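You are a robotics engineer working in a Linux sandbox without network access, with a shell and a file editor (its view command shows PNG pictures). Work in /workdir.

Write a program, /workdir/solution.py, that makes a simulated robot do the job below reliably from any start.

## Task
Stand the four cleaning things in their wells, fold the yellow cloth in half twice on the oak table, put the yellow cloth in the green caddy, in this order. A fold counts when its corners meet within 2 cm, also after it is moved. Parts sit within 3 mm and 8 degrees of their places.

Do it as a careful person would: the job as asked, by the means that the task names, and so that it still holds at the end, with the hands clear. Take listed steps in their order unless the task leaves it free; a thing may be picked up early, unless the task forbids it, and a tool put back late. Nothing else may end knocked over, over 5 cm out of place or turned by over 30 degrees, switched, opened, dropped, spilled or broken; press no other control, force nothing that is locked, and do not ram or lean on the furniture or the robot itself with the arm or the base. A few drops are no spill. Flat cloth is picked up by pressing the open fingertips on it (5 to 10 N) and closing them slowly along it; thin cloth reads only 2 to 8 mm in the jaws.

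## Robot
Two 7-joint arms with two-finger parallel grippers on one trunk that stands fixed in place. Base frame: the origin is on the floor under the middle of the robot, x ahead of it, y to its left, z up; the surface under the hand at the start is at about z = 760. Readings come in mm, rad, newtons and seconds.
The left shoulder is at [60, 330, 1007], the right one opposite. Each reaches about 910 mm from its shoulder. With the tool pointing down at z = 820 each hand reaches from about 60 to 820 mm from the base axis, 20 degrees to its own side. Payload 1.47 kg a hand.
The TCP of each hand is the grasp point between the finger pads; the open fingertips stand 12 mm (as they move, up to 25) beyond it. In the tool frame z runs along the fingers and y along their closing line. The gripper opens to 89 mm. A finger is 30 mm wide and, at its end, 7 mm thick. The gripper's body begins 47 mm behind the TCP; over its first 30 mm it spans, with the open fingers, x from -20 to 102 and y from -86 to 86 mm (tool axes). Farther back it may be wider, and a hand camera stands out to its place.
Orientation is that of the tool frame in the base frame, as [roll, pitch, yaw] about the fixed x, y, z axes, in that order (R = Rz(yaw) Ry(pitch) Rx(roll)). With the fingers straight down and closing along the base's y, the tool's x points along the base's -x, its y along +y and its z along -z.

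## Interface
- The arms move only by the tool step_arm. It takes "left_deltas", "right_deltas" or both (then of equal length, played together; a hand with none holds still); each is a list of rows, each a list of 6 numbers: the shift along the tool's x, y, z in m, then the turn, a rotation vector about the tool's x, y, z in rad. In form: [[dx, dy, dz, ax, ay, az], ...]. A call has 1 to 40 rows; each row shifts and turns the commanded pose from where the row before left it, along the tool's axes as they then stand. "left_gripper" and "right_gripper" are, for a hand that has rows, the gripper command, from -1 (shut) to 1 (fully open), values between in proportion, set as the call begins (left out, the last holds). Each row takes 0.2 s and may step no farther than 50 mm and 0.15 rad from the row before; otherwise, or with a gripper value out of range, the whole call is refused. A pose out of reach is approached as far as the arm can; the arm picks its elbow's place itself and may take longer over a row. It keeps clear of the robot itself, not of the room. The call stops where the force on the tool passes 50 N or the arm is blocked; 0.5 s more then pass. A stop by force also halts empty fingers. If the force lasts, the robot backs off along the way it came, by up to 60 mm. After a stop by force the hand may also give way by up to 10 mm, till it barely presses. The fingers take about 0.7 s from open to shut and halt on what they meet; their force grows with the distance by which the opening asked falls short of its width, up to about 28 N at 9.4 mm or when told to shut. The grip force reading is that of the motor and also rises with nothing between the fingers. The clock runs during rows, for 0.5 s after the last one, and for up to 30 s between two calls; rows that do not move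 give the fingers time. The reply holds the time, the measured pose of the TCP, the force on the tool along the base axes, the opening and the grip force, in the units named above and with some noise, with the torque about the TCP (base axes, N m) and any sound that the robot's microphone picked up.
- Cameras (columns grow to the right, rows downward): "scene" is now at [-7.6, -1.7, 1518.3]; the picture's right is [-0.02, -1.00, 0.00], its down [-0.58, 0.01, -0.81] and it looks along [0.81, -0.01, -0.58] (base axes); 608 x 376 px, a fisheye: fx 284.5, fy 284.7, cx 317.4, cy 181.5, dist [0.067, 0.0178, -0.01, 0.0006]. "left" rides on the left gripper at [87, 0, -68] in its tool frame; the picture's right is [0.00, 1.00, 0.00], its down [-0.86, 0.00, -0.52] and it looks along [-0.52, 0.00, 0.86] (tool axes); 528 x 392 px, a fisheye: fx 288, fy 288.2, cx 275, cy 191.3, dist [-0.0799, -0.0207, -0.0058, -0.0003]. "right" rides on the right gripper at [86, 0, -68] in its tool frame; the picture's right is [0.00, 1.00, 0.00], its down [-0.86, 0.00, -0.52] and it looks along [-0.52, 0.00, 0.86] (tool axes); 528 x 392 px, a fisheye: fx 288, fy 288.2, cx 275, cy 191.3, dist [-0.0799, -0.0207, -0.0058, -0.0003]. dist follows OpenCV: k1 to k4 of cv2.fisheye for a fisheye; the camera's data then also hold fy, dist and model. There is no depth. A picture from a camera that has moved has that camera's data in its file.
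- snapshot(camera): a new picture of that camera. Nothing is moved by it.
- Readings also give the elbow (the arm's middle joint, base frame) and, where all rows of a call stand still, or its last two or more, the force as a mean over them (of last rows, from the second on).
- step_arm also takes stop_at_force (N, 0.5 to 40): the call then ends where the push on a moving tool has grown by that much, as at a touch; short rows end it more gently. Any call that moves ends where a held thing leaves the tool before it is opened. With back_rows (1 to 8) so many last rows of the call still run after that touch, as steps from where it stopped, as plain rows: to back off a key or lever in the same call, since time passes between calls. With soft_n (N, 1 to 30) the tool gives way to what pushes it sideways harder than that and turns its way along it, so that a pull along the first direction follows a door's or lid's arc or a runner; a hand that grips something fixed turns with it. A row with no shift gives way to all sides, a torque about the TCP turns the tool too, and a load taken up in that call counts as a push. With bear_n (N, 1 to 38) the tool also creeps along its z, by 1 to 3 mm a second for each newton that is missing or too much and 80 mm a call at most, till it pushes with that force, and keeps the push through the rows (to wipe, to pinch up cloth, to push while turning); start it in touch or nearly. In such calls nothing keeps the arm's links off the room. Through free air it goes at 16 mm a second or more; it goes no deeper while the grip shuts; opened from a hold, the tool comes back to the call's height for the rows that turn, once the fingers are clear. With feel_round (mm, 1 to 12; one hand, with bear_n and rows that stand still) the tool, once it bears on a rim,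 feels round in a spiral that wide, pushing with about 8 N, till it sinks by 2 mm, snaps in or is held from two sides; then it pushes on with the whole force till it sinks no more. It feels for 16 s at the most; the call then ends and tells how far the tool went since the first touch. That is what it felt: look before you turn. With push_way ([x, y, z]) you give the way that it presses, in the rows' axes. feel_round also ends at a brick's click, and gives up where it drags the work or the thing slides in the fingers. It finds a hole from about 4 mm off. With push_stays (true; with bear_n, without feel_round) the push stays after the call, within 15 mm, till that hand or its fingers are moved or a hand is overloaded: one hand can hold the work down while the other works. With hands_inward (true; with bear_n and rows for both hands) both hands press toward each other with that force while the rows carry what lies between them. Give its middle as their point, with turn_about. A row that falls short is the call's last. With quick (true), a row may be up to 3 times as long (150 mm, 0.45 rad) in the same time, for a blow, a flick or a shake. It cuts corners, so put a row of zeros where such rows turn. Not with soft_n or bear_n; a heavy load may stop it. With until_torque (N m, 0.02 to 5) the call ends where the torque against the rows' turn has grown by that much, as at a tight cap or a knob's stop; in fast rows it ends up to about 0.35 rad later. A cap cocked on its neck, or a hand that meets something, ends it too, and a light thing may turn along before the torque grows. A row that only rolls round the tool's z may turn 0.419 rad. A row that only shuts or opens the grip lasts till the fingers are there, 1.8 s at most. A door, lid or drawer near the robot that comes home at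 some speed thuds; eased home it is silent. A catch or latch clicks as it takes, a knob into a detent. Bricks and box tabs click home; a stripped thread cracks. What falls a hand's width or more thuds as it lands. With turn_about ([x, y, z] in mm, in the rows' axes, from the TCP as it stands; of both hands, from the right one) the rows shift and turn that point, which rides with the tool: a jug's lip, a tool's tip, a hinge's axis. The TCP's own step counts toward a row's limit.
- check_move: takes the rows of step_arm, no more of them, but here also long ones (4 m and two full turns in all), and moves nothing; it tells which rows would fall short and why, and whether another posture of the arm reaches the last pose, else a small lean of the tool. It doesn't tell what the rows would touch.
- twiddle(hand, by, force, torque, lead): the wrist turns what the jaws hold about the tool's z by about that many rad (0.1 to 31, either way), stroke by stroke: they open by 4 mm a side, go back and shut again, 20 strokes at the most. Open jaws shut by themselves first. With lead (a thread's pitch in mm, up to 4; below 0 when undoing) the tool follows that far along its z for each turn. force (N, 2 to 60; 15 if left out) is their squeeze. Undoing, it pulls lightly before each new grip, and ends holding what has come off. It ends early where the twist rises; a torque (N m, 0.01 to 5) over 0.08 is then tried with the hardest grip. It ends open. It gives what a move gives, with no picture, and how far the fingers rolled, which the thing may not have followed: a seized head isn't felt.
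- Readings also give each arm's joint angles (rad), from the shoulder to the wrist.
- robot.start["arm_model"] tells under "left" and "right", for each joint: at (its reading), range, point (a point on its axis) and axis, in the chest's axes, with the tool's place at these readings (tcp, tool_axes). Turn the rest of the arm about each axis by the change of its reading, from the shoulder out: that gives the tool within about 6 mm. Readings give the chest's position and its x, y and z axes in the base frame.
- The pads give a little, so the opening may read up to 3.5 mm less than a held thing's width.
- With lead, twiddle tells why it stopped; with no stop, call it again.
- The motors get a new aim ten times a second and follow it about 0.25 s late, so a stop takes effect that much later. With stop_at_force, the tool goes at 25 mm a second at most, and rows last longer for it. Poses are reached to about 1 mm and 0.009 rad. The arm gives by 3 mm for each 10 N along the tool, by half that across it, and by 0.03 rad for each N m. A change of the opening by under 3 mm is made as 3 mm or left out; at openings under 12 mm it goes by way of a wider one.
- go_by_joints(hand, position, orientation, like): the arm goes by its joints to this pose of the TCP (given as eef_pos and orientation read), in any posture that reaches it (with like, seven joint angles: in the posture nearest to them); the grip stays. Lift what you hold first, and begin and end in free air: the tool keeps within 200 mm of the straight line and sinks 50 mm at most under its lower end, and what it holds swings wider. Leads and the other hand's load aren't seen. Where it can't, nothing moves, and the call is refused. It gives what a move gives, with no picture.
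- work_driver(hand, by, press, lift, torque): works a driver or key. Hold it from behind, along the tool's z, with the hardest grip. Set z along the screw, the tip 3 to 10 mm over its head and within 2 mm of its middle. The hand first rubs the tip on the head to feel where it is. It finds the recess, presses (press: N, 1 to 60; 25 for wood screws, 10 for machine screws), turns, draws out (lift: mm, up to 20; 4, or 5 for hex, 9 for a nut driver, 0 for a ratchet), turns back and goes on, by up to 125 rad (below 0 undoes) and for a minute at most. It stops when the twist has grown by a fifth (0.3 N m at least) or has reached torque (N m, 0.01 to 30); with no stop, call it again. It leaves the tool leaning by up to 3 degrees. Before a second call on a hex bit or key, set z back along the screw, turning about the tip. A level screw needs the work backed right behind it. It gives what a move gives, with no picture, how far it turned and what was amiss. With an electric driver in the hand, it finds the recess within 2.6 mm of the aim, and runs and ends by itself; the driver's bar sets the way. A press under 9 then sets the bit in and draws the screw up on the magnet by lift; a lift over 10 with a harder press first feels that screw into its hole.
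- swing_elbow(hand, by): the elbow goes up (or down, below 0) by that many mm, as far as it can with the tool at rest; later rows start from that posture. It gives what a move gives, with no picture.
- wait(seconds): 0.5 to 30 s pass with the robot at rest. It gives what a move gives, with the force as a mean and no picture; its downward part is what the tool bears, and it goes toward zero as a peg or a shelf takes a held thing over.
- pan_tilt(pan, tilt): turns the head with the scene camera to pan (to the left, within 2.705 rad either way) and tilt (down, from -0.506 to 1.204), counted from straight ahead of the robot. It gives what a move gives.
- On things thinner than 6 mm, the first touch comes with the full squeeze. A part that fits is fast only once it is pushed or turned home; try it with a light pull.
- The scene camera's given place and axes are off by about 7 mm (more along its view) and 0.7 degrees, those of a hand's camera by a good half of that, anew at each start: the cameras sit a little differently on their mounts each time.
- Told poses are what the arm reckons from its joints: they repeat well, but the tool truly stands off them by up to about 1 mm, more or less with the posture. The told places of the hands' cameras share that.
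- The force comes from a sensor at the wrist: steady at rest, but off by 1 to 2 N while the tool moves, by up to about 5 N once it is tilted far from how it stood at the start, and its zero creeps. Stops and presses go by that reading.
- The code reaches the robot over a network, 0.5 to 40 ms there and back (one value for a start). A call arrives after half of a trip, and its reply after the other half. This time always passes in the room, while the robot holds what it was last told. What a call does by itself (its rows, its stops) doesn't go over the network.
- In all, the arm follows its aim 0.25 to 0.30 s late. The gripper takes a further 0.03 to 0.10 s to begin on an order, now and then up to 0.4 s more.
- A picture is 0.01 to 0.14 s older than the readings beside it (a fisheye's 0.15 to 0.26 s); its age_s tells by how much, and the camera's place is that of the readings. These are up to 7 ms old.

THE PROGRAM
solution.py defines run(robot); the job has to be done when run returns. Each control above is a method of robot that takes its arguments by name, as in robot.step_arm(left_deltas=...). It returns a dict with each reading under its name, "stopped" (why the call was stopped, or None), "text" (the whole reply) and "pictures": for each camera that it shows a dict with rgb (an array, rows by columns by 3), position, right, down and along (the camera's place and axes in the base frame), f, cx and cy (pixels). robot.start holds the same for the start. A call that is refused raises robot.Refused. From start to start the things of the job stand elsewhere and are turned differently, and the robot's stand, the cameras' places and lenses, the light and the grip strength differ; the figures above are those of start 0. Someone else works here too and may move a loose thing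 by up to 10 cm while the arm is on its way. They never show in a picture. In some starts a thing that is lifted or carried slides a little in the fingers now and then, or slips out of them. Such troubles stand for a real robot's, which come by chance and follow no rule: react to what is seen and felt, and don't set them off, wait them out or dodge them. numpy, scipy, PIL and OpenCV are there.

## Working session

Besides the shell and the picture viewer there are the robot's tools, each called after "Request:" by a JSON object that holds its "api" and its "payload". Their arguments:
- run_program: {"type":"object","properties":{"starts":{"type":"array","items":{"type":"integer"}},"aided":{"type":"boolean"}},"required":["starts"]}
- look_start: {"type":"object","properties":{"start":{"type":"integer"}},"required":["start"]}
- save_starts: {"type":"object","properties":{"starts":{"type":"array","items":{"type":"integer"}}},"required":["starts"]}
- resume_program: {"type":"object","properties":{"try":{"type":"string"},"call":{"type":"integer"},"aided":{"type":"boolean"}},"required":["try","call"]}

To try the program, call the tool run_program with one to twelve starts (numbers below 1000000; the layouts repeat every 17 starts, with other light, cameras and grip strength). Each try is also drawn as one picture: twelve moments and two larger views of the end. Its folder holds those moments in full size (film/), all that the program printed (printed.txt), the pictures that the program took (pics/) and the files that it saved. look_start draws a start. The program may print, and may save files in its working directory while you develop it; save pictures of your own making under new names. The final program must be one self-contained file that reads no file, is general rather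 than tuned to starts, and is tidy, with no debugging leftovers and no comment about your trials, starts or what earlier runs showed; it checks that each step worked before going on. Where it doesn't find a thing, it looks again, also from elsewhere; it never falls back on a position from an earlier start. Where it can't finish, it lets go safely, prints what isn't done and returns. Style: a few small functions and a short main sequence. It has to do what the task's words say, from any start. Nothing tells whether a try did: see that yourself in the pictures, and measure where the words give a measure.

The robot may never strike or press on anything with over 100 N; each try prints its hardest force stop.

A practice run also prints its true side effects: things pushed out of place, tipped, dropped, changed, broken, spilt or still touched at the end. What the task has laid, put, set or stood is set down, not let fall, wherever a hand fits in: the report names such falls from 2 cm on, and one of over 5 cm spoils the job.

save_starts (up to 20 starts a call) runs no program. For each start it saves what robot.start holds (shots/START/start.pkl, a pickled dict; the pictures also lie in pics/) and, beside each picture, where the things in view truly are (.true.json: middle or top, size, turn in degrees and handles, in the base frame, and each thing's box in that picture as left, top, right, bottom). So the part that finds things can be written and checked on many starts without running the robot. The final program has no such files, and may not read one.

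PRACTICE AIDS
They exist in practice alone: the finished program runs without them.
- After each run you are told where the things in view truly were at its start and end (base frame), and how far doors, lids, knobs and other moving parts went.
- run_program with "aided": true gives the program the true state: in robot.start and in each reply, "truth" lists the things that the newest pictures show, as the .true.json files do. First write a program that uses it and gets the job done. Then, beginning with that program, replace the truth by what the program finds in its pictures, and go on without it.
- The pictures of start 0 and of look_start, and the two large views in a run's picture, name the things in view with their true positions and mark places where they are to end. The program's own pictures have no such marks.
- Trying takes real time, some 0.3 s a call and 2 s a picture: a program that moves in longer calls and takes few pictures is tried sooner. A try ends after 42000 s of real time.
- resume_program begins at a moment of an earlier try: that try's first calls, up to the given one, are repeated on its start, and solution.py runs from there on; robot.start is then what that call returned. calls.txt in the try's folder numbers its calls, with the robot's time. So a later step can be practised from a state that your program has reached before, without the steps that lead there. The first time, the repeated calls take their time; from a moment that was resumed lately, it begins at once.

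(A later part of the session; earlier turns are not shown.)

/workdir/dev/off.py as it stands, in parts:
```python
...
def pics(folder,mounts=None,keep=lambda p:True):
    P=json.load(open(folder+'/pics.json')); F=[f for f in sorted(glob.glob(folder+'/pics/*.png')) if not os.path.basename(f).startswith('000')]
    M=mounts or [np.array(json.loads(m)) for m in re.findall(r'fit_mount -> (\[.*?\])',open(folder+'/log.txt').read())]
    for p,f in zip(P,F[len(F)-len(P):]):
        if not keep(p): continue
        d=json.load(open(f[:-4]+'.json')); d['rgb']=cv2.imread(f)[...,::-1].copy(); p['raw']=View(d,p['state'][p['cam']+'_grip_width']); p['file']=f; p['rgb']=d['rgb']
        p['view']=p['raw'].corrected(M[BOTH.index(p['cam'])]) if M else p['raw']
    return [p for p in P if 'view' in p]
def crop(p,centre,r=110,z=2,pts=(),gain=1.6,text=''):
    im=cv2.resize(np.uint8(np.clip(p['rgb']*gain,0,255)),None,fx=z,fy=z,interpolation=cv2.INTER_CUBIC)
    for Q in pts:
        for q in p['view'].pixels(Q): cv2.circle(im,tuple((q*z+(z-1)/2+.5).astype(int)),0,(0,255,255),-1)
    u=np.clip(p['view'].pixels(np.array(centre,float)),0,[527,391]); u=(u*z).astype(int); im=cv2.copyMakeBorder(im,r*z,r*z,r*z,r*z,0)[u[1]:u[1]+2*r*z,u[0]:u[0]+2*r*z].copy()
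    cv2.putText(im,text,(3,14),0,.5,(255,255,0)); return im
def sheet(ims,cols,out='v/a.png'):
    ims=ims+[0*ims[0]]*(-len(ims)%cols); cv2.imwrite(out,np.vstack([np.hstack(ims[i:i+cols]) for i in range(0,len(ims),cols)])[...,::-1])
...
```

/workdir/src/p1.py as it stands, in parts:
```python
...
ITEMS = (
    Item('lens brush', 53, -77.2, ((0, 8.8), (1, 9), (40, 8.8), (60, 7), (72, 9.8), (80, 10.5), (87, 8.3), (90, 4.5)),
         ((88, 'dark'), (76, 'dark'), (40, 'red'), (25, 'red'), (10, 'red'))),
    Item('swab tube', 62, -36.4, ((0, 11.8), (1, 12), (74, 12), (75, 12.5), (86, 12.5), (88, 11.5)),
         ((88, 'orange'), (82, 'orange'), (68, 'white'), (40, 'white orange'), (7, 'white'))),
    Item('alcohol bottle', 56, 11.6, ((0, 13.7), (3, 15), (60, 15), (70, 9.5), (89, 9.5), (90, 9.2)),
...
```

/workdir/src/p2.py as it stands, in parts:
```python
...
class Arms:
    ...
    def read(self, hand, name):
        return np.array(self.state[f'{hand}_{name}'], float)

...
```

Request:
{"api": "run_program", "payload": {"starts": [0,2,4,6,9,11,13,14,15,16,1,3], "aided": true}}

```text
start 0: the program ran to its end; ended at 354 s after 211 calls; force stops 0; side effects: none; picture: runs/091_start0/film.png
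truly, at the start (base frame, mm): green caddy middle [556.0, 246.0, 773.0], turned -87.0 degrees; screen spray middle [718.0, 230.0, 818.0], turned 180.0 degrees; alcohol bottle middle [601.0, 478.0, 805.0], turned -126.0 degrees; swab tube middle [761.0, 455.0, 804.0], turned 131.0 degrees; lens brush middle [615.0, 419.0, 805.0], turned -114.0 degrees; yellow cloth middle [586.0, -190.0, 775.0], its own corners [[614.0, -122.0, 767.0], [551.0, -170.0, 761.0], [543.0, -313.0, 761.0], [700.0, -167.0, 762.0]], 27% lying open; green caddy top [557.0, 217.0, 764.0], turned -87.0 degrees; fan tester switch middle [755.0, 58.0, 788.0], turned to -9.0 degrees (shut -9.0, open 9.0); fan tester middle [791.0, 50.0, 776.0], turned -90.0 degrees; mains connector middle [765.0, 173.0, 767.0], turned 0.0 degrees; fan tester battery middle [832.0, 50.0, 771.0], turned -90.0 degrees
truly, at the end (base frame, mm): green caddy middle [556.0, 246.0, 773.0], turned -87.0 degrees; screen spray middle [618.0, 343.0, 822.0], turned -170.0 degrees; alcohol bottle middle [561.0, 340.0, 809.0], turned 67.0 degrees; swab tube middle [514.0, 338.0, 808.0], turned 122.0 degrees; lens brush middle [473.0, 336.0, 809.0], turned -35.0 degrees; yellow cloth middle [586.0, -190.0, 775.0], its own corners [[614.0, -122.0, 767.0], [551.0, -170.0, 761.0], [543.0, -313.0, 761.0], [700.0, -167.0, 762.0]], 27% lying open; oak table top [970.0, -320.0, 760.0], turned -90.0 degrees; green caddy top [557.0, 217.0, 764.0], turned -87.0 degrees; cover screw middle [615.0, -638.0, 799.0], turned -94.0 degrees; cover screw middle [655.0, -641.0, 799.0], turned -94.0 degrees; brick cover middle [630.0, -715.0, 797.0], turned -94.0 degrees; cross screwdriver middle [505.0, -730.0, 775.0], turned -88.0 degrees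; grey power brick middle [630.0, -715.0, 777.0], turned -94.0 degrees; cover screw middle [605.0, -790.0, 799.0], turned -94.0 degrees; cover screw middle [644.0, -792.0, 799.0], turned -94.0 degrees; parts dish middle [765.0, -490.0, 770.0], turned -90.0 degrees
truly, parts that move: fan tester switch turns from -9 (shut) to 9 (open) degrees: -9 at the start, -9 to -9 on the way, -9 at the end; load switch turns from -9 (shut) to 9 (open) degrees: -9 at the start, -9 to -9 on the way, -9 at the end; current dial turns from 0 (shut) to 240 (open) degrees: -0 at the start, -0 to -0 on the way, -0 at the end
Done.

start 2: the program ran to its end; ended at 362 s after 216 calls; force stops 0; side effects: none; picture: runs/091_start2/film.png
truly, at the start (base frame, mm): green caddy middle [591.0, 18.0, 773.0], turned -105.0 degrees; screen spray middle [544.0, 333.0, 818.0], turned 149.0 degrees; alcohol bottle middle [539.0, 224.0, 805.0], turned -149.0 degrees; swab tube middle [726.0, 286.0, 804.0], turned 84.0 degrees; lens brush middle [788.0, 270.0, 805.0], turned -53.0 degrees; yellow cloth middle [547.0, -363.0, 775.0], its own corners [[544.0, -278.0, 767.0], [511.0, -359.0, 761.0], [529.0, -490.0, 761.0], [638.0, -295.0, 761.0]], 29% lying open; green caddy top [584.0, -10.0, 764.0], turned -105.0 degrees
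truly, at the end (base frame, mm): green caddy middle [593.0, 17.0, 773.0], turned -105.0 degrees; screen spray middle [680.0, 91.0, 822.0], turned 136.0 degrees; alcohol bottle middle [628.0, 105.0, 809.0], turned 119.0 degrees; swab tube middle [580.0, 117.0, 808.0], turned 64.0 degrees; lens brush middle [541.0, 128.0, 809.0], turned -104.0 degrees; yellow cloth middle [547.0, -363.0, 775.0], its own corners [[544.0, -278.0, 767.0], [511.0, -359.0, 761.0], [529.0, -490.0, 761.0], [638.0, -295.0, 761.0]], 29% lying open; oak table top [970.0, -470.0, 760.0], turned -90.0 degrees; green caddy top [586.0, -11.0, 764.0], turned -105.0 degrees; cover screw middle [615.0, -788.0, 799.0], turned -94.0 degrees; cover screw middle [655.0, -791.0, 799.0], turned -94.0 degrees; parts dish middle [765.0, -640.0, 770.0], turned -90.0 degrees; brick cover middle [630.0, -865.0, 797.0], turned -94.0 degrees; cross screwdriver middle [505.0, -880.0, 775.0], turned -88.0 degrees; grey power brick middle [630.0, -865.0, 777.0], turned -94.0 degrees; mains connector middle [765.0, 23.0, 767.0], turned 0.0 degrees; fan tester switch middle [755.0, -92.0, 788.0], turned to -9.0 degrees (shut -9.0, open 9.0)
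truly, parts that move: fan tester switch turns from -9 (shut) to 9 (open) degrees: -9 at the start, -9 to -9 on the way, -9 at the end; load switch turns from -9 (shut) to 9 (open) degrees: -9 at the start, -9 to -9 on the way, -9 at the end; current dial turns from 0 (shut) to 240 (open) degrees: -0 at the start, -0 to -0 on the way, -0 at the end; power block switch turns from -9 (shut) to 9 (open) degrees: -9 at the start, -9 to -9 on the way, -9 at the end
Done.

start 4: the program ran to its end; ended at 188 s after 106 calls; force stops 0; side effects: cc brush on the floor; picture: runs/091_start4/film.png
truly, at the start (base frame, mm): green caddy middle [454.0, 161.0, 773.0], turned -90.0 degrees; screen spray middle [701.0, 235.0, 818.0], turned 43.0 degrees; alcohol bottle middle [397.0, 371.0, 805.0], turned -63.0 degrees; swab tube middle [456.0, 377.0, 804.0], turned -136.0 degrees; lens brush middle [696.0, 388.0, 805.0], turned -99.0 degrees; yellow cloth middle [473.0, -270.0, 777.0], its own corners [[504.0, -208.0, 761.0], [432.0, -256.0, 761.0], [405.0, -385.0, 761.0], [579.0, -250.0, 761.0]], 27% lying open; green caddy top [454.0, 132.0, 764.0], turned -90.0 degrees; mains connector middle [665.0, 123.0, 767.0], turned 0.0 degrees; fan tester switch middle [655.0, 8.0, 788.0], turned to -9.0 degrees (shut -9.0, open 9.0); fan tester middle [690.0, 0.0, 776.0], turned -90.0 degrees; load switch middle [779.0, 131.0, 818.0], turned to -9.0 degrees (shut -9.0, open 9.0)
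truly, at the end (base frame, mm): green caddy middle [454.0, 161.0, 773.0], turned -90.0 degrees; screen spray middle [701.0, 235.0, 818.0], turned 43.0 degrees; alcohol bottle middle [397.0, 371.0, 805.0], turned -63.0 degrees; swab tube middle [456.0, 377.0, 804.0], turned -136.0 degrees; yellow cloth middle [473.0, -270.0, 777.0], its own corners [[504.0, -208.0, 761.0], [432.0, -256.0, 761.0], [405.0, -385.0, 761.0], [579.0, -250.0, 761.0]], 27% lying open; oak table top [870.0, -370.0, 760.0], turned -90.0 degrees; green caddy top [454.0, 132.0, 764.0], turned -90.0 degrees; cover screw middle [515.0, -688.0, 799.0], turned -94.0 degrees; cover screw middle [555.0, -691.0, 799.0], turned -94.0 degrees; fan tester switch middle [655.0, 8.0, 788.0], turned to -9.0 degrees (shut -9.0, open 9.0); parts dish middle [665.0, -540.0, 770.0], turned -90.0 degrees; fan tester middle [690.0, 0.0, 776.0], turned -90.0 degrees; brick cover middle [530.0, -765.0, 797.0], turned -94.0 degrees; fan tester battery middle [732.0, 0.0, 771.0], turned -90.0 degrees; current dial middle [777.0, 73.0, 825.0], turned to -0.0 degrees (shut 0.0, open 240.0); grey power brick middle [530.0, -765.0, 777.0], turned -94.0 degrees
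truly, parts that move: fan tester switch turns from -9 (shut) to 9 (open) degrees: -9 at the start, -9 to -9 on the way, -9 at the end; load switch turns from -9 (shut) to 9 (open) degrees: -9 at the start, -9 to -9 on the way, -9 at the end; current dial turns from 0 (shut) to 240 (open) degrees: -0 at the start, -0 to -0 on the way, -0 at the end; power block switch turns from -9 (shut) to 9 (open) degrees: -9 at the start, -9 to -9 on the way, -9 at the end
Not done: standing the cleaning things in their wells (the lens brush is nowhere to be seen).

start 6: the program ran to its end; ended at 439 s after 256 calls; force stops 0; side effects: none; picture: runs/091_start6/film.png
truly, at the start (base frame, mm): green caddy middle [534.0, 80.0, 773.0], turned -98.0 degrees; screen spray middle [402.0, 386.0, 818.0], turned -33.0 degrees; alcohol bottle middle [500.0, 369.0, 805.0], turned 42.0 degrees; swab tube middle [550.0, 303.0, 804.0], turned 35.0 degrees; lens brush middle [695.0, 321.0, 805.0], turned -124.0 degrees; yellow cloth middle [468.0, -270.0, 774.0], its own corners [[474.0, -204.0, 768.0], [436.0, -270.0, 761.0], [483.0, -402.0, 761.0], [534.0, -187.0, 761.0]], 27% lying open; green caddy top [529.0, 51.0, 764.0], turned -98.0 degrees; fan tester switch middle [705.0, -42.0, 788.0], turned to -9.0 degrees (shut -9.0, open 9.0); fan tester middle [740.0, -50.0, 776.0], turned -90.0 degrees; mains connector middle [715.0, 74.0, 767.0], turned 0.0 degrees; fan tester battery middle [782.0, -50.0, 771.0], turned -90.0 degrees; current dial middle [827.0, 23.0, 825.0], turned to -0.0 degrees (shut 0.0, open 240.0)
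truly, at the end (base frame, mm): green caddy middle [535.0, 79.0, 773.0], turned -98.0 degrees; screen spray middle [614.0, 162.0, 822.0], turned -60.0 degrees; alcohol bottle middle [512.0, 228.0, 775.0], turned -93.0 degrees; swab tube middle [511.0, 177.0, 808.0], turned 1.0 degrees; lens brush middle [471.0, 183.0, 809.0], turned -143.0 degrees; yellow cloth middle [468.0, -270.0, 774.0], its own corners [[474.0, -204.0, 768.0], [436.0, -270.0, 761.0], [483.0, -402.0, 761.0], [534.0, -187.0, 761.0]], 27% lying open; oak table top [920.0, -420.0, 760.0], turned -90.0 degrees; green caddy top [530.0, 50.0, 764.0], turned -98.0 degrees; cover screw middle [565.0, -738.0, 799.0], turned -94.0 degrees; cover screw middle [605.0, -741.0, 799.0], turned -94.0 degrees; parts dish middle [715.0, -590.0, 770.0], turned -90.0 degrees; brick cover middle [580.0, -815.0, 797.0], turned -94.0 degrees; grey power brick middle [580.0, -815.0, 777.0], turned -94.0 degrees; cross screwdriver middle [455.0, -830.0, 775.0], turned -88.0 degrees; cover screw middle [555.0, -889.0, 799.0], turned -94.0 degrees; cover screw middle [595.0, -892.0, 799.0], turned -94.0 degrees
truly, parts that move: fan tester switch turns from -9 (shut) to 9 (open) degrees: -9 at the start, -9 to -9 on the way, -9 at the end; current dial turns from 0 (shut) to 240 (open) degrees: -0 at the start, -0 to -0 on the way, -0 at the end; load switch turns from -9 (shut) to 9 (open) degrees: -9 at the start, -9 to -9 on the way, -9 at the end
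Not done: standing the cleaning things in their wells (the arm was stopped (stopped in row 2 (left hand): the held thing left the tool; the commanded pose is now the measured one)).

start 9: the program ran to its end; ended at 363 s after 247 calls; force stops 0; side effects: none; picture: runs/091_start9/film.png
truly, at the start (base frame, mm): green caddy middle [589.0, 88.0, 773.0], turned -104.0 degrees; screen spray middle [508.0, 404.0, 818.0], turned 110.0 degrees; alcohol bottle middle [564.0, 286.0, 805.0], turned -66.0 degrees; swab tube middle [493.0, 274.0, 804.0], turned 23.0 degrees; lens brush middle [748.0, 409.0, 805.0], turned -86.0 degrees; yellow cloth middle [632.0, -227.0, 776.0], its own corners [[601.0, -157.0, 761.0], [595.0, -242.0, 761.0], [652.0, -354.0, 775.0], [689.0, -143.0, 761.0]], 26% lying open; green caddy top [582.0, 60.0, 764.0], turned -104.0 degrees; fan tester switch middle [755.0, 8.0, 788.0], turned to -9.0 degrees (shut -9.0, open 9.0); fan tester middle [790.0, 0.0, 776.0], turned -90.0 degrees
truly, at the end (base frame, mm): green caddy middle [591.0, 87.0, 773.0], turned -104.0 degrees; screen spray middle [508.0, 404.0, 818.0], turned 110.0 degrees; alcohol bottle middle [625.0, 288.0, 774.0], turned -83.0 degrees; swab tube middle [579.0, 187.0, 808.0], turned 32.0 degrees; lens brush middle [540.0, 197.0, 809.0], turned -151.0 degrees; yellow cloth middle [632.0, -227.0, 776.0], its own corners [[601.0, -157.0, 761.0], [595.0, -242.0, 761.0], [652.0, -354.0, 775.0], [689.0, -143.0, 761.0]], 26% lying open; green caddy top [584.0, 59.0, 764.0], turned -104.0 degrees; cover screw middle [615.0, -688.0, 799.0], turned -94.0 degrees; cover screw middle [655.0, -691.0, 799.0], turned -94.0 degrees; brick cover middle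 [630.0, -765.0, 797.0], turned -94.0 degrees; mains connector middle [765.0, 123.0, 767.0], turned 0.0 degrees; cross screwdriver middle [505.0, -780.0, 775.0], turned -88.0 degrees; grey power brick middle [630.0, -765.0, 777.0], turned -94.0 degrees; parts dish middle [765.0, -540.0, 770.0], turned -90.0 degrees; cover screw middle [605.0, -840.0, 799.0], turned -94.0 degrees; cover screw middle [644.0, -842.0, 799.0], turned -94.0 degrees
truly, parts that move: fan tester switch turns from -9 (shut) to 9 (open) degrees: -9 at the start, -9 to -9 on the way, -9 at the end; current dial turns from 0 (shut) to 240 (open) degrees: -0 at the start, -0 to -0 on the way, -0 at the end; load switch turns from -9 (shut) to 9 (open) degrees: -9 at the start, -9 to -9 on the way, -9 at the end
Not done: standing the cleaning things in their wells (the alcohol bottle cannot be picked up).

start 11: the program ran to its end; ended at 371 s after 217 calls; force stops 0; side effects: none; picture: runs/091_start11/film.png
truly, at the start (base frame, mm): green caddy middle [575.0, 162.0, 773.0], turned 114.0 degrees; screen spray middle [506.0, 408.0, 818.0], turned -118.0 degrees; alcohol bottle middle [600.0, 359.0, 805.0], turned -151.0 degrees; swab tube middle [781.0, 446.0, 804.0], turned 82.0 degrees; lens brush middle [683.0, 392.0, 805.0], turned -90.0 degrees; yellow cloth middle [594.0, -161.0, 776.0], its own corners [[600.0, -96.0, 771.0], [562.0, -157.0, 761.0], [595.0, -280.0, 761.0], [678.0, -93.0, 761.0]], 25% lying open; green caddy top [563.0, 188.0, 764.0], turned 114.0 degrees
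truly, at the end (base frame, mm): green caddy middle [575.0, 162.0, 773.0], turned 114.0 degrees; screen spray middle [554.0, 49.0, 822.0], turned -158.0 degrees; alcohol bottle middle [604.0, 71.0, 809.0], turned 120.0 degrees; swab tube middle [649.0, 91.0, 808.0], turned 80.0 degrees; lens brush middle [686.0, 108.0, 809.0], turned -116.0 degrees; yellow cloth middle [594.0, -161.0, 776.0], its own corners [[600.0, -96.0, 771.0], [562.0, -157.0, 761.0], [595.0, -280.0, 761.0], [678.0, -93.0, 761.0]], 25% lying open; oak table top [970.0, -370.0, 760.0], turned -90.0 degrees; green caddy top [564.0, 188.0, 764.0], turned 114.0 degrees; cover screw middle [615.0, -688.0, 799.0], turned -94.0 degrees; cover screw middle [655.0, -691.0, 799.0], turned -94.0 degrees; brick cover middle [630.0, -765.0, 797.0], turned -94.0 degrees; cross screwdriver middle [505.0, -780.0, 775.0], turned -88.0 degrees; grey power brick middle [630.0, -765.0, 777.0], turned -94.0 degrees; parts dish middle [765.0, -540.0, 770.0], turned -90.0 degrees; cover screw middle [605.0, -840.0, 799.0], turned -94.0 degrees; cover screw middle [644.0, -842.0, 799.0], turned -94.0 degrees
truly, parts that move: fan tester switch turns from -9 (shut) to 9 (open) degrees: -9 at the start, -9 to -9 on the way, -9 at the end; current dial turns from 0 (shut) to 240 (open) degrees: -0 at the start, -0 to -0 on the way, -0 at the end; load switch turns from -9 (shut) to 9 (open) degrees: -9 at the start, -9 to -9 on the way, -9 at the end; power block switch turns from -9 (shut) to 9 (open) degrees: -9 at the start, -9 to -9 on the way, -9 at the end
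Done.

start 13: the program ran to its end; ended at 571 s after 321 calls; force stops 0; side effects: none; picture: runs/091_start13/film.png
truly, at the start (base frame, mm): green caddy middle [546.0, 8.0, 773.0], turned -89.0 degrees; screen spray middle [439.0, 278.0, 818.0], turned 171.0 degrees; alcohol bottle middle [774.0, 129.0, 805.0], turned 175.0 degrees; swab tube middle [584.0, 246.0, 804.0], turned 39.0 degrees; lens brush middle [687.0, 153.0, 805.0], turned -61.0 degrees; yellow cloth middle [590.0, -317.0, 776.0], its own corners [[612.0, -248.0, 761.0], [553.0, -302.0, 761.0], [550.0, -438.0, 761.0], [698.0, -287.0, 761.0]], 27% lying open; green caddy top [546.0, -21.0, 764.0], turned -89.0 degrees; fan tester switch middle [705.0, -92.0, 788.0], turned to -9.0 degrees (shut -9.0, open 9.0); fan tester middle [740.0, -100.0, 776.0], turned -90.0 degrees; mains connector middle [715.0, 23.0, 767.0], turned 0.0 degrees; fan tester battery middle [782.0, -100.0, 771.0], turned -90.0 degrees
truly, at the end (base frame, mm): green caddy middle [546.0, 9.0, 773.0], turned -89.0 degrees; screen spray middle [611.0, 103.0, 822.0], turned 178.0 degrees; alcohol bottle middle [556.0, 103.0, 809.0], turned -175.0 degrees; swab tube middle [508.0, 102.0, 808.0], turned 52.0 degrees; lens brush middle [467.0, 102.0, 809.0], turned -70.0 degrees; yellow cloth middle [590.0, -317.0, 776.0], its own corners [[612.0, -248.0, 761.0], [553.0, -302.0, 761.0], [550.0, -438.0, 761.0], [698.0, -287.0, 761.0]], 27% lying open; oak table top [920.0, -470.0, 760.0], turned -90.0 degrees; green caddy top [547.0, -20.0, 764.0], turned -89.0 degrees; parts dish middle [715.0, -640.0, 770.0], turned -90.0 degrees; cover screw middle [565.0, -788.0, 799.0], turned -94.0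 degrees; cover screw middle [605.0, -791.0, 799.0], turned -94.0 degrees; mains connector middle [715.0, 24.0, 767.0], turned 0.0 degrees; brick cover middle [580.0, -865.0, 797.0], turned -94.0 degrees; grey power brick middle [580.0, -865.0, 777.0], turned -94.0 degrees; base cover middle [841.0, -419.0, 800.0], turned -94.0 degrees; fan tester switch middle [705.0, -92.0, 788.0], turned to -9.0 degrees (shut -9.0, open 9.0)
truly, parts that move: fan tester switch turns from -9 (shut) to 9 (open) degrees: -9 at the start, -9 to -9 on the way, -9 at the end; load switch turns from -9 (shut) to 9 (open) degrees: -9 at the start, -9 to -9 on the way, -9 at the end; current dial turns from 0 (shut) to 240 (open) degrees: -0 at the start, -0 to -0 on the way, -0 at the end
Done.

start 14: the program ran to its end; ended at 369 s after 216 calls; force stops 0; side effects: none; picture: runs/091_start14/film.png
truly, at the start (base frame, mm): green caddy middle [554.0, 6.0, 773.0], turned 180.0 degrees; screen spray middle [444.0, 238.0, 818.0], turned 29.0 degrees; alcohol bottle middle [561.0, 195.0, 805.0], turned -46.0 degrees; swab tube middle [701.0, 206.0, 804.0], turned 26.0 degrees; lens brush middle [645.0, 172.0, 805.0], turned -75.0 degrees; yellow cloth middle [550.0, -303.0, 774.0], its own corners [[583.0, -238.0, 767.0], [514.0, -280.0, 761.0], [488.0, -410.0, 761.0], [656.0, -278.0, 761.0]], 28% lying open; green caddy top [525.0, 6.0, 764.0], turned 180.0 degrees; fan tester switch middle [705.0, -142.0, 788.0], turned to -9.0 degrees (shut -9.0, open 9.0)
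truly, at the end (base frame, mm): green caddy middle [555.0, 6.0, 773.0], turned 179.0 degrees; screen spray middle [647.0, -62.0, 822.0], turned 9.0 degrees; alcohol bottle middle [649.0, -6.0, 809.0], turned -9.0 degrees; swab tube middle [650.0, 42.0, 808.0], turned -49.0 degrees; lens brush middle [651.0, 83.0, 809.0], turned 55.0 degrees; yellow cloth middle [550.0, -303.0, 774.0], its own corners [[583.0, -238.0, 767.0], [514.0, -280.0, 761.0], [488.0, -410.0, 761.0], [656.0, -278.0, 761.0]], 28% lying open; oak table top [920.0, -520.0, 760.0], turned -90.0 degrees; green caddy top [526.0, 7.0, 764.0], turned 179.0 degrees; parts dish middle [715.0, -690.0, 770.0], turned -90.0 degrees; cover screw middle [565.0, -838.0, 799.0], turned -94.0 degrees; cover screw middle [605.0, -841.0, 799.0], turned -94.0 degrees; base cover middle [841.0, -469.0, 800.0], turned -94.0 degrees; mains connector middle [715.0, -27.0, 767.0], turned 0.0 degrees; power brick middle [841.0, -475.0, 780.0], turned -94.0 degrees; brick cover middle [580.0, -915.0, 797.0], turned -94.0 degrees; fan tester switch middle [705.0, -142.0, 788.0], turned to -9.0 degrees (shut -9.0, open 9.0)
truly, parts that move: fan tester switch turns from -9 (shut) to 9 (open) degrees: -9 at the start, -9 to -9 on the way, -9 at the end; load switch turns from -9 (shut) to 9 (open) degrees: -9 at the start, -9 to -9 on the way, -9 at the end; current dial turns from 0 (shut) to 240 (open) degrees: -0 at the start, -0 to -0 on the way, -0 at the end; power block switch turns from -9 (shut) to 9 (open) degrees: -9 at the start, -9 to -9 on the way, -9 at the end
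Done.

start 15: the program ran to its end; ended at 376 s after 224 calls; force stops 0; side effects: none; picture: runs/091_start15/film.png
truly, at the start (base frame, mm): green caddy middle [571.0, 46.0, 773.0], turned -87.0 degrees; screen spray middle [623.0, 341.0, 818.0], turned 77.0 degrees; alcohol bottle middle [567.0, 255.0, 805.0], turned 153.0 degrees; swab tube middle [761.0, 267.0, 804.0], turned -140.0 degrees; lens brush middle [802.0, 322.0, 805.0], turned -115.0 degrees; yellow cloth middle [579.0, -235.0, 776.0], its own corners [[555.0, -160.0, 761.0], [535.0, -248.0, 761.0], [624.0, -363.0, 761.0], [650.0, -136.0, 761.0]], 29% lying open; green caddy top [573.0, 17.0, 764.0], turned -87.0 degrees; fan tester switch middle [755.0, -42.0, 788.0], turned to -9.0 degrees (shut -9.0, open 9.0); fan tester middle [790.0, -50.0, 776.0], turned -90.0 degrees
truly, at the end (base frame, mm): green caddy middle [574.0, 43.0, 773.0], turned -88.0 degrees; screen spray middle [637.0, 139.0, 822.0], turned 74.0 degrees; alcohol bottle middle [581.0, 138.0, 809.0], turned 59.0 degrees; swab tube middle [533.0, 135.0, 808.0], turned -132.0 degrees; lens brush middle [493.0, 133.0, 809.0], turned 167.0 degrees; yellow cloth middle [579.0, -235.0, 776.0], its own corners [[555.0, -160.0, 761.0], [535.0, -248.0, 761.0], [624.0, -363.0, 761.0], [650.0, -136.0, 761.0]], 29% lying open; oak table top [970.0, -420.0, 760.0], turned -90.0 degrees; green caddy top [575.0, 14.0, 764.0], turned -88.0 degrees; cover screw middle [615.0, -738.0, 799.0], turned -94.0 degrees; cover screw middle [655.0, -741.0, 799.0], turned -94.0 degrees; parts dish middle [765.0, -590.0, 770.0], turned -90.0 degrees; brick cover middle [630.0, -815.0, 797.0], turned -94.0 degrees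; cross screwdriver middle [505.0, -830.0, 775.0], turned -88.0 degrees; grey power brick middle [630.0, -815.0, 777.0], turned -94.0 degrees; mains connector middle [765.0, 73.0, 767.0], turned 0.0 degrees; cover screw middle [605.0, -890.0, 799.0], turned -94.0 degrees
truly, parts that move: fan tester switch turns from -9 (shut) to 9 (open) degrees: -9 at the start, -9 to -9 on the way, -9 at the end; load switch turns from -9 (shut) to 9 (open) degrees: -9 at the start, -9 to -9 on the way, -9 at the end; current dial turns from 0 (shut) to 240 (open) degrees: -0 at the start, -0 to -0 on the way, -0 at the end; power block switch turns from -9 (shut) to 9 (open) degrees: -9 at the start, -9 to -9 on the way, -9 at the end
Done.

start 16: the program ran to its end; ended at 224 s after 134 calls; force stops 0; side effects: none; picture: runs/091_start16/film.png
truly, at the start (base frame, mm): green caddy middle [585.0, 153.0, 773.0], turned -90.0 degrees; screen spray middle [722.0, 419.0, 818.0], turned 24.0 degrees; alcohol bottle middle [572.0, 388.0, 805.0], turned 172.0 degrees; swab tube middle [737.0, 303.0, 804.0], turned 143.0 degrees; lens brush middle [657.0, 381.0, 805.0], turned -113.0 degrees; yellow cloth middle [564.0, -162.0, 775.0], its own corners [[593.0, -96.0, 765.0], [531.0, -148.0, 761.0], [517.0, -283.0, 761.0], [671.0, -125.0, 761.0]], 29% lying open; green caddy top [585.0, 124.0, 764.0], turned -90.0 degrees; fan tester switch middle [755.0, 8.0, 788.0], turned to -9.0 degrees (shut -9.0, open 9.0)
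truly, at the end (base frame, mm): green caddy middle [586.0, 153.0, 773.0], turned -90.0 degrees; screen spray middle [722.0, 419.0, 818.0], turned 24.0 degrees; alcohol bottle middle [598.0, 116.0, 778.0], turned -72.0 degrees; swab tube middle [550.0, 246.0, 808.0], turned 170.0 degrees; lens brush middle [508.0, 247.0, 809.0], turned 8.0 degrees; yellow cloth middle [564.0, -162.0, 775.0], its own corners [[593.0, -96.0, 765.0], [531.0, -148.0, 761.0], [517.0, -283.0, 761.0], [671.0, -125.0, 761.0]], 29% lying open; green caddy top [586.0, 124.0, 764.0], turned -90.0 degrees; cover screw middle [615.0, -688.0, 799.0], turned -94.0 degrees; cover screw middle [655.0, -691.0, 799.0], turned -94.0 degrees; brick cover middle [630.0, -765.0, 797.0], turned -94.0 degrees; cross screwdriver middle [505.0, -780.0, 775.0], turned -88.0 degrees; grey power brick middle [630.0, -765.0, 777.0], turned -94.0 degrees; parts dish middle [765.0, -540.0, 770.0], turned -90.0 degrees; cover screw middle [605.0, -840.0, 799.0], turned -94.0 degrees; cover screw middle [644.0, -842.0, 799.0], turned -94.0 degrees; new blue fan middle [565.0, -920.0, 765.0], turned -82.0 degrees
truly, parts that move: fan tester switch turns from -9 (shut) to 9 (open) degrees: -9 at the start, -9 to -9 on the way, -9 at the end; current dial turns from 0 (shut) to 240 (open) degrees: -0 at the start, -0 to -0 on the way, -0 at the end; load switch turns from -9 (shut) to 9 (open) degrees: -9 at the start, -9 to -9 on the way, -9 at the end
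Not done: standing the cleaning things in their wells (a place is out of reach).

start 1: the program ran to its end; ended at 381 s after 214 calls; force stops 0; side effects: cc spirit on the floor; picture: runs/091_start1/film.png
truly, at the start (base frame, mm): green caddy middle [561.0, 137.0, 773.0], turned 74.0 degrees; screen spray middle [745.0, 388.0, 818.0], turned -130.0 degrees; alcohol bottle middle [471.0, 366.0, 805.0], turned 39.0 degrees; swab tube middle [521.0, 478.0, 804.0], turned 45.0 degrees; lens brush middle [592.0, 329.0, 805.0], turned -108.0 degrees; yellow cloth middle [640.0, -189.0, 777.0], its own corners [[630.0, -119.0, 775.0], [603.0, -195.0, 761.0], [634.0, -328.0, 761.0], [720.0, -107.0, 761.0]], 31% lying open; green caddy top [569.0, 165.0, 764.0], turned 74.0 degrees; fan tester switch middle [755.0, 58.0, 788.0], turned to -9.0 degrees (shut -9.0, open 9.0); fan tester middle [791.0, 50.0, 776.0], turned -90.0 degrees
truly, at the end (base frame, mm): green caddy middle [561.0, 136.0, 773.0], turned 74.0 degrees; screen spray middle [472.0, 64.0, 822.0], turned -22.0 degrees; swab tube middle [521.0, 478.0, 804.0], turned 45.0 degrees; lens brush middle [592.0, 329.0, 805.0], turned -108.0 degrees; yellow cloth middle [640.0, -189.0, 777.0], its own corners [[630.0, -119.0, 775.0], [603.0, -195.0, 761.0], [634.0, -328.0, 761.0], [720.0, -107.0, 761.0]], 31% lying open; green caddy top [569.0, 164.0, 764.0], turned 74.0 degrees; cover screw middle [615.0, -638.0, 799.0], turned -94.0 degrees; cover screw middle [655.0, -641.0, 799.0], turned -94.0 degrees; brick cover middle [630.0, -715.0, 797.0], turned -94.0 degrees; cross screwdriver middle [505.0, -730.0, 775.0], turned -88.0 degrees; grey power brick middle [630.0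, -715.0, 777.0], turned -94.0 degrees; fan tester switch middle [755.0, 58.0, 788.0], turned to -9.0 degrees (shut -9.0, open 9.0); cover screw middle [605.0, -790.0, 799.0], turned -94.0 degrees; fan tester middle [791.0, 50.0, 776.0], turned -90.0 degrees; cover screw middle [644.0, -792.0, 799.0], turned -94.0 degrees; parts dish middle [765.0, -490.0, 770.0], turned -90.0 degrees
truly, parts that move: fan tester switch turns from -9 (shut) to 9 (open) degrees: -9 at the start, -9 to -9 on the way, -9 at the end; current dial turns from 0 (shut) to 240 (open) degrees: -0 at the start, -0 to -0 on the way, -0 at the end; load switch turns from -9 (shut) to 9 (open) degrees: -9 at the start, -9 to -9 on the way, -9 at the end
Not done: standing the cleaning things in their wells (the alcohol bottle is nowhere to be seen).

start 3: the program ran to its end; ended at 381 s after 217 calls; force stops 0; side effects: none; picture: runs/091_start3/film.png
truly, at the start (base frame, mm): green caddy middle [554.0, 147.0, 773.0], turned -94.0 degrees; screen spray middle [693.0, 365.0, 818.0], turned -27.0 degrees; alcohol bottle middle [568.0, 331.0, 805.0], turned 143.0 degrees; swab tube middle [456.0, 327.0, 804.0], turned -67.0 degrees; lens brush middle [595.0, 384.0, 805.0], turned -98.0 degrees; yellow cloth middle [502.0, -245.0, 777.0], its own corners [[535.0, -168.0, 771.0], [476.0, -237.0, 761.0], [454.0, -360.0, 761.0], [599.0, -231.0, 761.0]], 24% lying open; green caddy top [552.0, 118.0, 764.0], turned -94.0 degrees; fan tester switch middle [705.0, 8.0, 788.0], turned to -9.0 degrees (shut -9.0, open 9.0); fan tester middle [740.0, 0.0, 776.0], turned -90.0 degrees; fan tester battery middle [782.0, 0.0, 771.0], turned -90.0 degrees; mains connector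 middle [715.0, 123.0, 767.0], turned 0.0 degrees
truly, at the end (base frame, mm): green caddy middle [555.0, 147.0, 773.0], turned -94.0 degrees; screen spray middle [627.0, 237.0, 822.0], turned -39.0 degrees; alcohol bottle middle [572.0, 239.0, 809.0], turned -159.0 degrees; swab tube middle [524.0, 244.0, 808.0], turned -43.0 degrees; lens brush middle [483.0, 245.0, 809.0], turned 123.0 degrees; yellow cloth middle [502.0, -245.0, 777.0], its own corners [[535.0, -168.0, 771.0], [476.0, -237.0, 761.0], [454.0, -360.0, 761.0], [599.0, -231.0, 761.0]], 24% lying open; oak table top [920.0, -370.0, 760.0], turned -90.0 degrees; green caddy top [553.0, 118.0, 764.0], turned -94.0 degrees; cover screw middle [565.0, -688.0, 799.0], turned -94.0 degrees; cover screw middle [605.0, -691.0, 799.0], turned -94.0 degrees; brick cover middle [580.0, -765.0, 797.0], turned -94.0 degrees; parts dish middle [715.0, -540.0, 770.0], turned -90.0 degrees; grey power brick middle [580.0, -765.0, 777.0], turned -94.0 degrees; cross screwdriver middle [455.0, -780.0, 775.0], turned -88.0 degrees; mains connector middle [715.0, 123.0, 767.0], turned 0.0 degrees; fan tester switch middle [705.0, 8.0, 788.0], turned to -9.0 degrees (shut -9.0, open 9.0)
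truly, parts that move: fan tester switch turns from -9 (shut) to 9 (open) degrees: -9 at the start, -9 to -9 on the way, -9 at the end; current dial turns from 0 (shut) to 240 (open) degrees: -0 at the start, -0 to -0 on the way, -0 at the end; load switch turns from -9 (shut) to 9 (open) degrees: -9 at the start, -9 to -9 on the way, -9 at the end
Done.
```

```bash
cd /workdir; for s in 6 9 16; do echo == $s; grep -A40 DROP runs/091_start$s/log.txt | cut -c1-230 | tail -22; done
```

```text
== 6
in_well alcohol bottle -> False T [454.0, 334.0, 774.0] 91 c 188 t 322.0
look_for alcohol bottle -> [None, None] T [454.0, 334.0, 774.0] 91 c 197 t 336.6
look_for alcohol bottle -> [[442.0, 330.0], 3.44] T [454.0, 334.0, 774.0] 91 c 206 t 353.4
look_for alcohol bottle -> [[442.0, 330.0], 3.44] T [454.0, 334.0, 774.0] 91 c 215 t 369.9
   shut 34.9 27.8
pick_item screen spray -> [0, '.'] T [402.0, 385.0, 978.0] 0 c 224 t 383.0
   ! call 231 ['stop_at_force'] stopped in row 17 (left hand): the force on the tool changed by as much as was asked; the commanded pose now l l[615.4, 162.1, 841.7] F[0.2, 0.9, 0.1] w34.9 
insert_item screen spray -> True T [614.0, 162.0, 822.0] 0 c 233 t 397.7
in_well screen spray -> True T [614.0, 162.0, 822.0] 0 c 236 t 400.4
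look_for alcohol bottle -> [[442.0, 330.0], 3.44] T [454.0, 334.0, 774.0] 91 c 245 t 414.9
   ! call 251 ['stop_at_force'] stopped in row 14 (left hand): the force on the tool changed by as much as was asked; the commanded pose now l l[441.9, 330.7, 787.0] F[-0.1, 1.7, 0.5] w49.9 
   shut 29.1 28.0
   ! call 253 [] stopped in row 8 (left hand): the held thing left the tool; the commanded pose is now the measured one l[442.1, 330.3, 948.4] F[-0.1, 1.6, 0.1] w0.0 
   ! call 254 [] stopped in row 2 (left hand): the held thing left the tool; the commanded pose is now the measured one l[442.6, 329.8, 921.5] F[-0.1, 1.4, 0.2] w0.0 
XX carry_over Failed('the arm was stopped (stopped in row 2 (left hand): the held thing left the tool; the commanded pose is now the measured one)') line [624, 600, 1466, 1417, 450] l[442.6, 329.8, 921.5] F[-0.1, 1.4, 0.2] w0.0 r[
XX raise_fallen Failed('the arm was stopped (stopped in row 2 (left hand): the held thing left the tool; the commanded pose is now the measured one)') line [668, 624, 600, 1466, 1417, 450] l[442.6, 329.8, 921.5] F[-0.1, 1.4, 0.2] 
XX locate Failed('the arm was stopped (stopped in row 2 (left hand): the held thing left the tool; the commanded pose is now the measured one)') line [703, 668, 624, 600, 1466, 1417, 450] l[442.6, 329.8, 921.5] F[-0.1, 1.4, 0.2] w
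XX pick_item Failed('the arm was stopped (stopped in row 2 (left hand): the held thing left the tool; the commanded pose is now the measured one)') line [717, 703, 668, 624, 600, 1466, 1417, 450] l[442.6, 329.8, 921.5] F[-0.1, 1.4
XX stand_items Failed('the arm was stopped (stopped in row 2 (left hand): the held thing left the tool; the commanded pose is now the measured one)') line [792, 781, 717, 703, 668, 624, 600, 1466, 1417, 450] l[442.6, 329.8, 921.5]
let_go -> None c 256 t 438.6
FINAL T [[474, -204, 768], [436, -270, 761], [483, -402, 761], [534, -187, 761]] gaps [63, 140, 76, 221] max 221 0.27 ['T', [535.0, 79.0], 4.57]
END t 438.6 wall 500
== 9
DROP alcohol bottle 0.01 [568.3, 268.0, 976.3]
in_well alcohol bottle -> False T [625.0, 288.0, 774.0] 91 c 180 t 264.3
look_for alcohol bottle -> [None, None] T [625.0, 288.0, 774.0] 91 c 189 t 278.1
look_for alcohol bottle -> [[632.9, 304.9, 760.0], None] T [625.0, 288.0, 774.0] 91 c 198 t 296.2
look_for alcohol bottle -> [[598.0, 287.8, 760.0], None] T [625.0, 288.0, 774.0] 91 c 207 t 312.9
locate alcohol bottle -> [598.0, 287.8, 760.0] T [625.0, 288.0, 774.0] 91 c 207 t 312.9
   shut 0.0 22.2
   shut 0.0 22.7
   shut 0.0 23.0
   shut 0.0 20.9
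XX pick_item Failed('the alcohol bottle cannot be picked up') line [732] l[632.2, 291.1, 950.6] F[0.6, -0.3, 0.4] w50.1 r[539.5, -560.0, 999.3] F[0.0, 0.4, -0.2] w0.0 T [625.0, 288.0, 774.0] 91 c 245
XX stand_items Failed('the alcohol bottle cannot be picked up') line [792, 781, 732] l[632.2, 291.1, 950.6] F[0.6, -0.3, 0.4] w50.1 r[539.5, -560.0, 999.3] F[0.0, 0.4, -0.2] w0.0 c 245
let_go -> None c 247 t 362.9
FINAL T [[601, -157, 761], [595, -242, 761], [652, -354, 775], [689, -143, 761]] gaps [89, 126, 85, 215] max 215 0.26 ['T', [591.0, 87.0], 4.47]
END t 362.9 wall 416
== 16
look_for alcohol bottle -> [[494.0, 428.0], 2.88] T [507.0, 424.0, 774.0] 91 c 101 t 157.9
   ! call 107 ['stop_at_force'] stopped in row 14 (left hand): the force on the tool changed by as much as was asked; the commanded pose now l l[521.4, 421.5, 783.0] F[0.0, -0.1, 0.3] w50.0 
   shut 29.2 28.3
   ! call 112 ['stop_at_force'] stopped in row 14 (left hand): the force on the tool changed by as much as was asked; the commanded pose now l l[612.7, 120.7, 789.8] F[0.0, -0.1, 1.3] w29.2 
carry_over alcohol bottle -> True T [598.0, 116.0, 778.0] 91 c 114 t 195.3
raise_fallen alcohol bottle -> None T [598.0, 116.0, 778.0] 91 c 114 t 195.3
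look_for alcohol bottle -> [[415.9, 254.1, 760.0], None] T [598.0, 116.0, 778.0] 91 c 123 t 208.8
   SHORT {'left': [415.9, 125.4, 1013.5, -1.6, -0.0, 0.4]} {'left': [294.8, 246.5, 1013.2, -3.1, 0.4, 0.0]} [[-1.05, -1.84, 0.57, 2.71, 0.95, 1.89, -0.58]] t: 222.7
left_eef_pos: [294.8, 246.5, 1013.2]
left_orientation: [3.129, -0.377, 0.082]
left_contact_force: [-0.2, 0.8, -0.6]
left_torque: [-0.12, -0.07, -0.04]
left_grip_width: 0.0
left_gripper_force:
   CHECK left hand would fall short: row 1, 2, 3, 4, 5, 6, 7, 8, 9, 10, 11, 12, 13 (row 1: the arm would meet the robot's body; short by 13.0 mm and 0.122 rad; another posture of the arm reaches the last pose)
XX look_for Failed('a place is out of reach') line [679, 521, 1466, 1417, 454] l[294.8, 246.5, 1013.2] F[-0.2, 0.8, -0.6] w0.0 r[540.0, -559.5, 1000.3] F[0.1, 0.3, 0.2] w0.0 T [598.0, 116.0, 778.0] 91 c 132
XX locate Failed('a place is out of reach') line [690, 679, 521, 1466, 1417, 454] l[294.8, 246.5, 1013.2] F[-0.2, 0.8, -0.6] w0.0 r[540.0, -559.5, 1000.3] F[0.1, 0.3, 0.2] w0.0 T [598.0, 116.0, 778.0] 91 c 132
XX pick_item Failed('a place is out of reach') line [717, 690, 679, 521, 1466, 1417, 454] l[294.8, 246.5, 1013.2] F[-0.2, 0.8, -0.6] w0.0 r[540.0, -559.5, 1000.3] F[0.1, 0.3, 0.2] w0.0 T [598.0, 116.0, 778.0] 91 c 132
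XX stand_items Failed('a place is out of reach') line [792, 781, 717, 690, 679, 521, 1466, 1417, 454] l[294.8, 246.5, 1013.2] F[-0.2, 0.8, -0.6] w0.0 r[540.0, -559.5, 1000.3] F[0.1, 0.3, 0.2] w0.0 c 132
let_go -> None c 134 t 224.2
FINAL T [[593, -96, 765], [531, -148, 761], [517, -283, 761], [671, -125, 761]] gaps [83, 136, 81, 221] max 221 0.29 ['T', [586.0, 153.0], 4.71]
END t 224.2 wall 258
```

```bash
cd /workdir && for s in 4 1; do echo == $s; grep -A12 DROP runs/091_start$s/log.txt | cut -c1-230 | head -16; done
```

```text
== 4
DROP lens brush 0.1 [646.0, 350.4, 971.8]
in_well lens brush -> False T [1125.0, 1236.0, 10.0] 89 c 41 t 70.1
look_for lens brush -> [None, None] T [1125.0, 1236.0, 10.0] 89 c 50 t 84.0
look_for lens brush -> [None, None] T [1125.0, 1236.0, 10.0] 89 c 59 t 100.9
look_for lens brush -> [None, None] T [1125.0, 1236.0, 10.0] 89 c 68 t 117.8
look_for lens brush -> [None, None] T [1125.0, 1236.0, 10.0] 89 c 77 t 135.1
look_for lens brush -> [None, None] T [1125.0, 1236.0, 10.0] 89 c 86 t 152.0
look_for lens brush -> [None, None] T [1125.0, 1236.0, 10.0] 89 c 95 t 168.6
look_for lens brush -> [None, None] T [1125.0, 1236.0, 10.0] 89 c 104 t 185.1
XX locate Failed('the lens brush is nowhere to be seen') line [706] l[611.8, -58.7, 1027.6] F[0.1, -0.2, 0.3] w0.0 r[540.1, -560.1, 999.9] F[-0.4, -0.3, -0.4] w0.0 T [1125.0, 1236.0, 10.0] 89 c 104
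XX pick_item Failed('the lens brush is nowhere to be seen') line [717, 706] l[611.8, -58.7, 1027.6] F[0.1, -0.2, 0.3] w0.0 r[540.1, -560.1, 999.9] F[-0.4, -0.3, -0.4] w0.0 T [1125.0, 1236.0, 10.0] 89 c 104
XX stand_items Failed('the lens brush is nowhere to be seen') line [792, 781, 717, 706] l[611.8, -58.7, 1027.6] F[0.1, -0.2, 0.3] w0.0 r[540.1, -560.1, 999.9] F[-0.4, -0.3, -0.4] w0.0 c 104
let_go -> None c 106 t 187.6
== 1
DROP screen spray 0.38 [638.2, 246.5, 998.5]
in_well screen spray -> False T [728.0, 322.0, 778.0] 90 c 40 t 62.1
look_for screen spray -> [[676.6, 292.4, 760.0], None] T [728.0, 322.0, 778.0] 90 c 49 t 75.8
look_for screen spray -> [[742.6, 332.4], 0.64] T [728.0, 322.0, 778.0] 90 c 58 t 93.3
   ! call 64 ['stop_at_force'] stopped in row 12 (left hand): the force on the tool changed by as much as was asked; the commanded pose now l l[742.8, 332.4, 788.2] F[-0.2, 0.0, 1.1] w56.0 
   shut 34.7 27.4
   ! call 69 ['stop_at_force'] stopped in row 12 (left hand): the force on the tool changed by as much as was asked; the commanded pose now l l[574.5, 174.9, 794.3] F[0.2, -0.5, 0.4] w34.4 
carry_over screen spray -> True T [591.0, 180.0, 782.0] 90 c 71 t 132.3
raise_fallen screen spray -> None T [591.0, 180.0, 782.0] 90 c 71 t 132.3
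look_for screen spray -> [[578.6, 178.4], 3.52] T [591.0, 180.0, 782.0] 90 c 80 t 146.1
look_for screen spray -> [[574.6, 170.4], 3.52] T [591.0, 180.0, 782.0] 90 c 89 t 162.6
   ! call 95 ['stop_at_force'] stopped in row 15 (left hand): the force on the tool changed by as much as was asked; the commanded pose now l l[574.0, 170.6, 789.5] F[-0.3, -0.7, 1.2] w56.0 
   shut 34.4 27.5
--
DROP alcohol bottle 0.22 [497.7, 281.2, 976.5]
in_well alcohol bottle -> False T [124.0, 263.0, 14.0] 91 c 149 t 263.5
```

```bash
cd /workdir && grep -h "left the tool" runs/*/log.txt | cut -c1-170 | head -30; cat > dev/t78.py <<'E'
exec(open('/workdir/dev/off.py').read())
d=sys.argv[1]; a,b=int(sys.argv[2]),int(sys.argv[3]); name=[i.name for i in ITEMS if sys.argv[4] in i.name][0]
Q=pics(d,keep=lambda p:a<=p['call']<=b and 'look_for' in p['where'])
sheet([crop(p,p['truth'][name]['centre'],80,2,text=str(p['call'])) for p in Q],3)
E
python3 dev/t78.py runs/091_start9 181 207 alco
```

```text
STOPPED stopped in row 11 (right hand): the held thing left the tool; the commanded pose is now the measured one
STOPPED stopped in row 8 (right hand): the held thing left the tool; the commanded pose is now the measured one
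STOPPED stopped in row 3 (right hand): the held thing left the tool; the commanded pose is now the measured one
STOPPED stopped in row 2 (right hand): the held thing left the tool; the commanded pose is now the measured one
STOPPED stopped in row 3 (right hand): the held thing left the tool; the commanded pose is now the measured one
STOPPED stopped in row 11 (left hand): the held thing left the tool; the commanded pose is now the measured one
STOPPED stopped in row 1 (left hand): the held thing left the tool; the commanded pose is now the measured one
STOPPED stopped in row 11 (left hand): the held thing left the tool; the commanded pose is now the measured one
   ! call 147 [] stopped in row 2 (right hand): the held thing left the tool; the commanded pose is now the measured one r[477.5, -164.9, 847.1] F[-0.1, 0.0, 0.4] w75.5 
   ! call 63 [] stopped in row 10 (right hand): the held thing left the tool; the commanded pose is now the measured one l[497.2, -123.8, 1065.2] F[-0.2, 0.0, -0.1] w2.4 
   ! call 138 [] stopped in row 2 (right hand): the held thing left the tool; the commanded pose is now the measured one r[477.3, -160.6, 846.2] F[-0.3, -0.6, -1.0] w76.0
   ! call 116 [] stopped in row 2 (right hand): the held thing left the tool; the commanded pose is now the measured one r[562.5, -269.9, 843.2] F[0.0, -0.1, 0.3] w76.2 
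   ! call 171 [] stopped in row 2 (right hand): the held thing left the tool; the commanded pose is now the measured one r[486.9, -163.8, 855.2] F[-0.4, 0.0, -0.1] w75.5 
   ! call 206 [] stopped in row 2 (right hand): the held thing left the tool; the commanded pose is now the measured one r[491.4, -184.8, 845.9] F[-0.2, -0.2, -0.6] w76.0
   ! call 225 [] stopped in row 2 (right hand): the held thing left the tool; the commanded pose is now the measured one r[521.9, -185.2, 845.2] F[-0.3, 0.0, -0.4] w76.0 
   ! call 254 [] stopped in row 2 (right hand): the held thing left the tool; the commanded pose is now the measured one r[525.4, -183.4, 844.8] F[-0.1, 0.2, -0.3] w75.7 
   ! call 265 [] stopped in row 2 (right hand): the held thing left the tool; the commanded pose is now the measured one r[487.0, -182.6, 844.1] F[0.1, -0.1, -0.2] w76.0 
   ! call 295 [] stopped in row 2 (right hand): the held thing left the tool; the commanded pose is now the measured one r[523.6, -182.3, 845.4] F[0.1, -0.3, -0.1] w76.0 
   ! call 152 [] stopped in row 2 (right hand): the held thing left the tool; the commanded pose is now the measured one r[599.5, -163.3, 843.4] F[0.2, 0.0, -0.4] w75.6 
   ! call 161 [] stopped in row 2 (right hand): the held thing left the tool; the commanded pose is now the measured one r[559.3, -161.1, 844.0] F[-0.1, -0.4, -0.5] w75.6
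   ! call 269 [] stopped in row 2 (right hand): the held thing left the tool; the commanded pose is now the measured one r[495.8, -160.3, 849.9] F[-0.8, -0.5, -0.3] w76.0
   ! call 297 [] stopped in row 2 (right hand): the held thing left the tool; the commanded pose is now the measured one r[497.8, -157.6, 851.8] F[-0.5, -0.3, -0.3] w76.4
   ! call 318 [] stopped in row 2 (right hand): the held thing left the tool; the commanded pose is now the measured one r[537.4, -150.8, 849.9] F[-0.3, -0.4, -0.1] w75.6
   ! call 339 [] stopped in row 2 (right hand): the held thing left the tool; the commanded pose is now the measured one r[486.4, -149.5, 851.0] F[-0.4, -0.3, -0.7] w76.0
   ! call 360 [] stopped in row 2 (right hand): the held thing left the tool; the commanded pose is now the measured one r[527.3, -148.4, 850.3] F[-0.4, -0.2, -0.4] w76.0
   ! call 278 [] stopped in row 2 (right hand): the held thing left the tool; the commanded pose is now the measured one r[485.1, -264.3, 849.1] F[0.1, -0.2, 0.5] w76.2 
   ! call 326 [] stopped in row 2 (right hand): the held thing left the tool; the commanded pose is now the measured one r[517.3, -257.1, 849.9] F[-0.2, 0.1, 0.0] w75.5 
   ! call 201 [] stopped in row 2 (right hand): the held thing left the tool; the commanded pose is now the measured one r[435.7, -224.7, 851.4] F[-0.4, 0.6, 0.5] w76.0 
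   ! call 246 [] stopped in row 2 (right hand): the held thing left the tool; the commanded pose is now the measured one r[429.0, -238.2, 850.8] F[-0.6, 0.3, 0.1] w76.0 
   ! call 257 [] stopped in row 2 (right hand): the held thing left the tool; the commanded pose is now the measured one r[517.9, -145.0, 846.4] F[0.2, 0.1, -0.2] w76.0 
```

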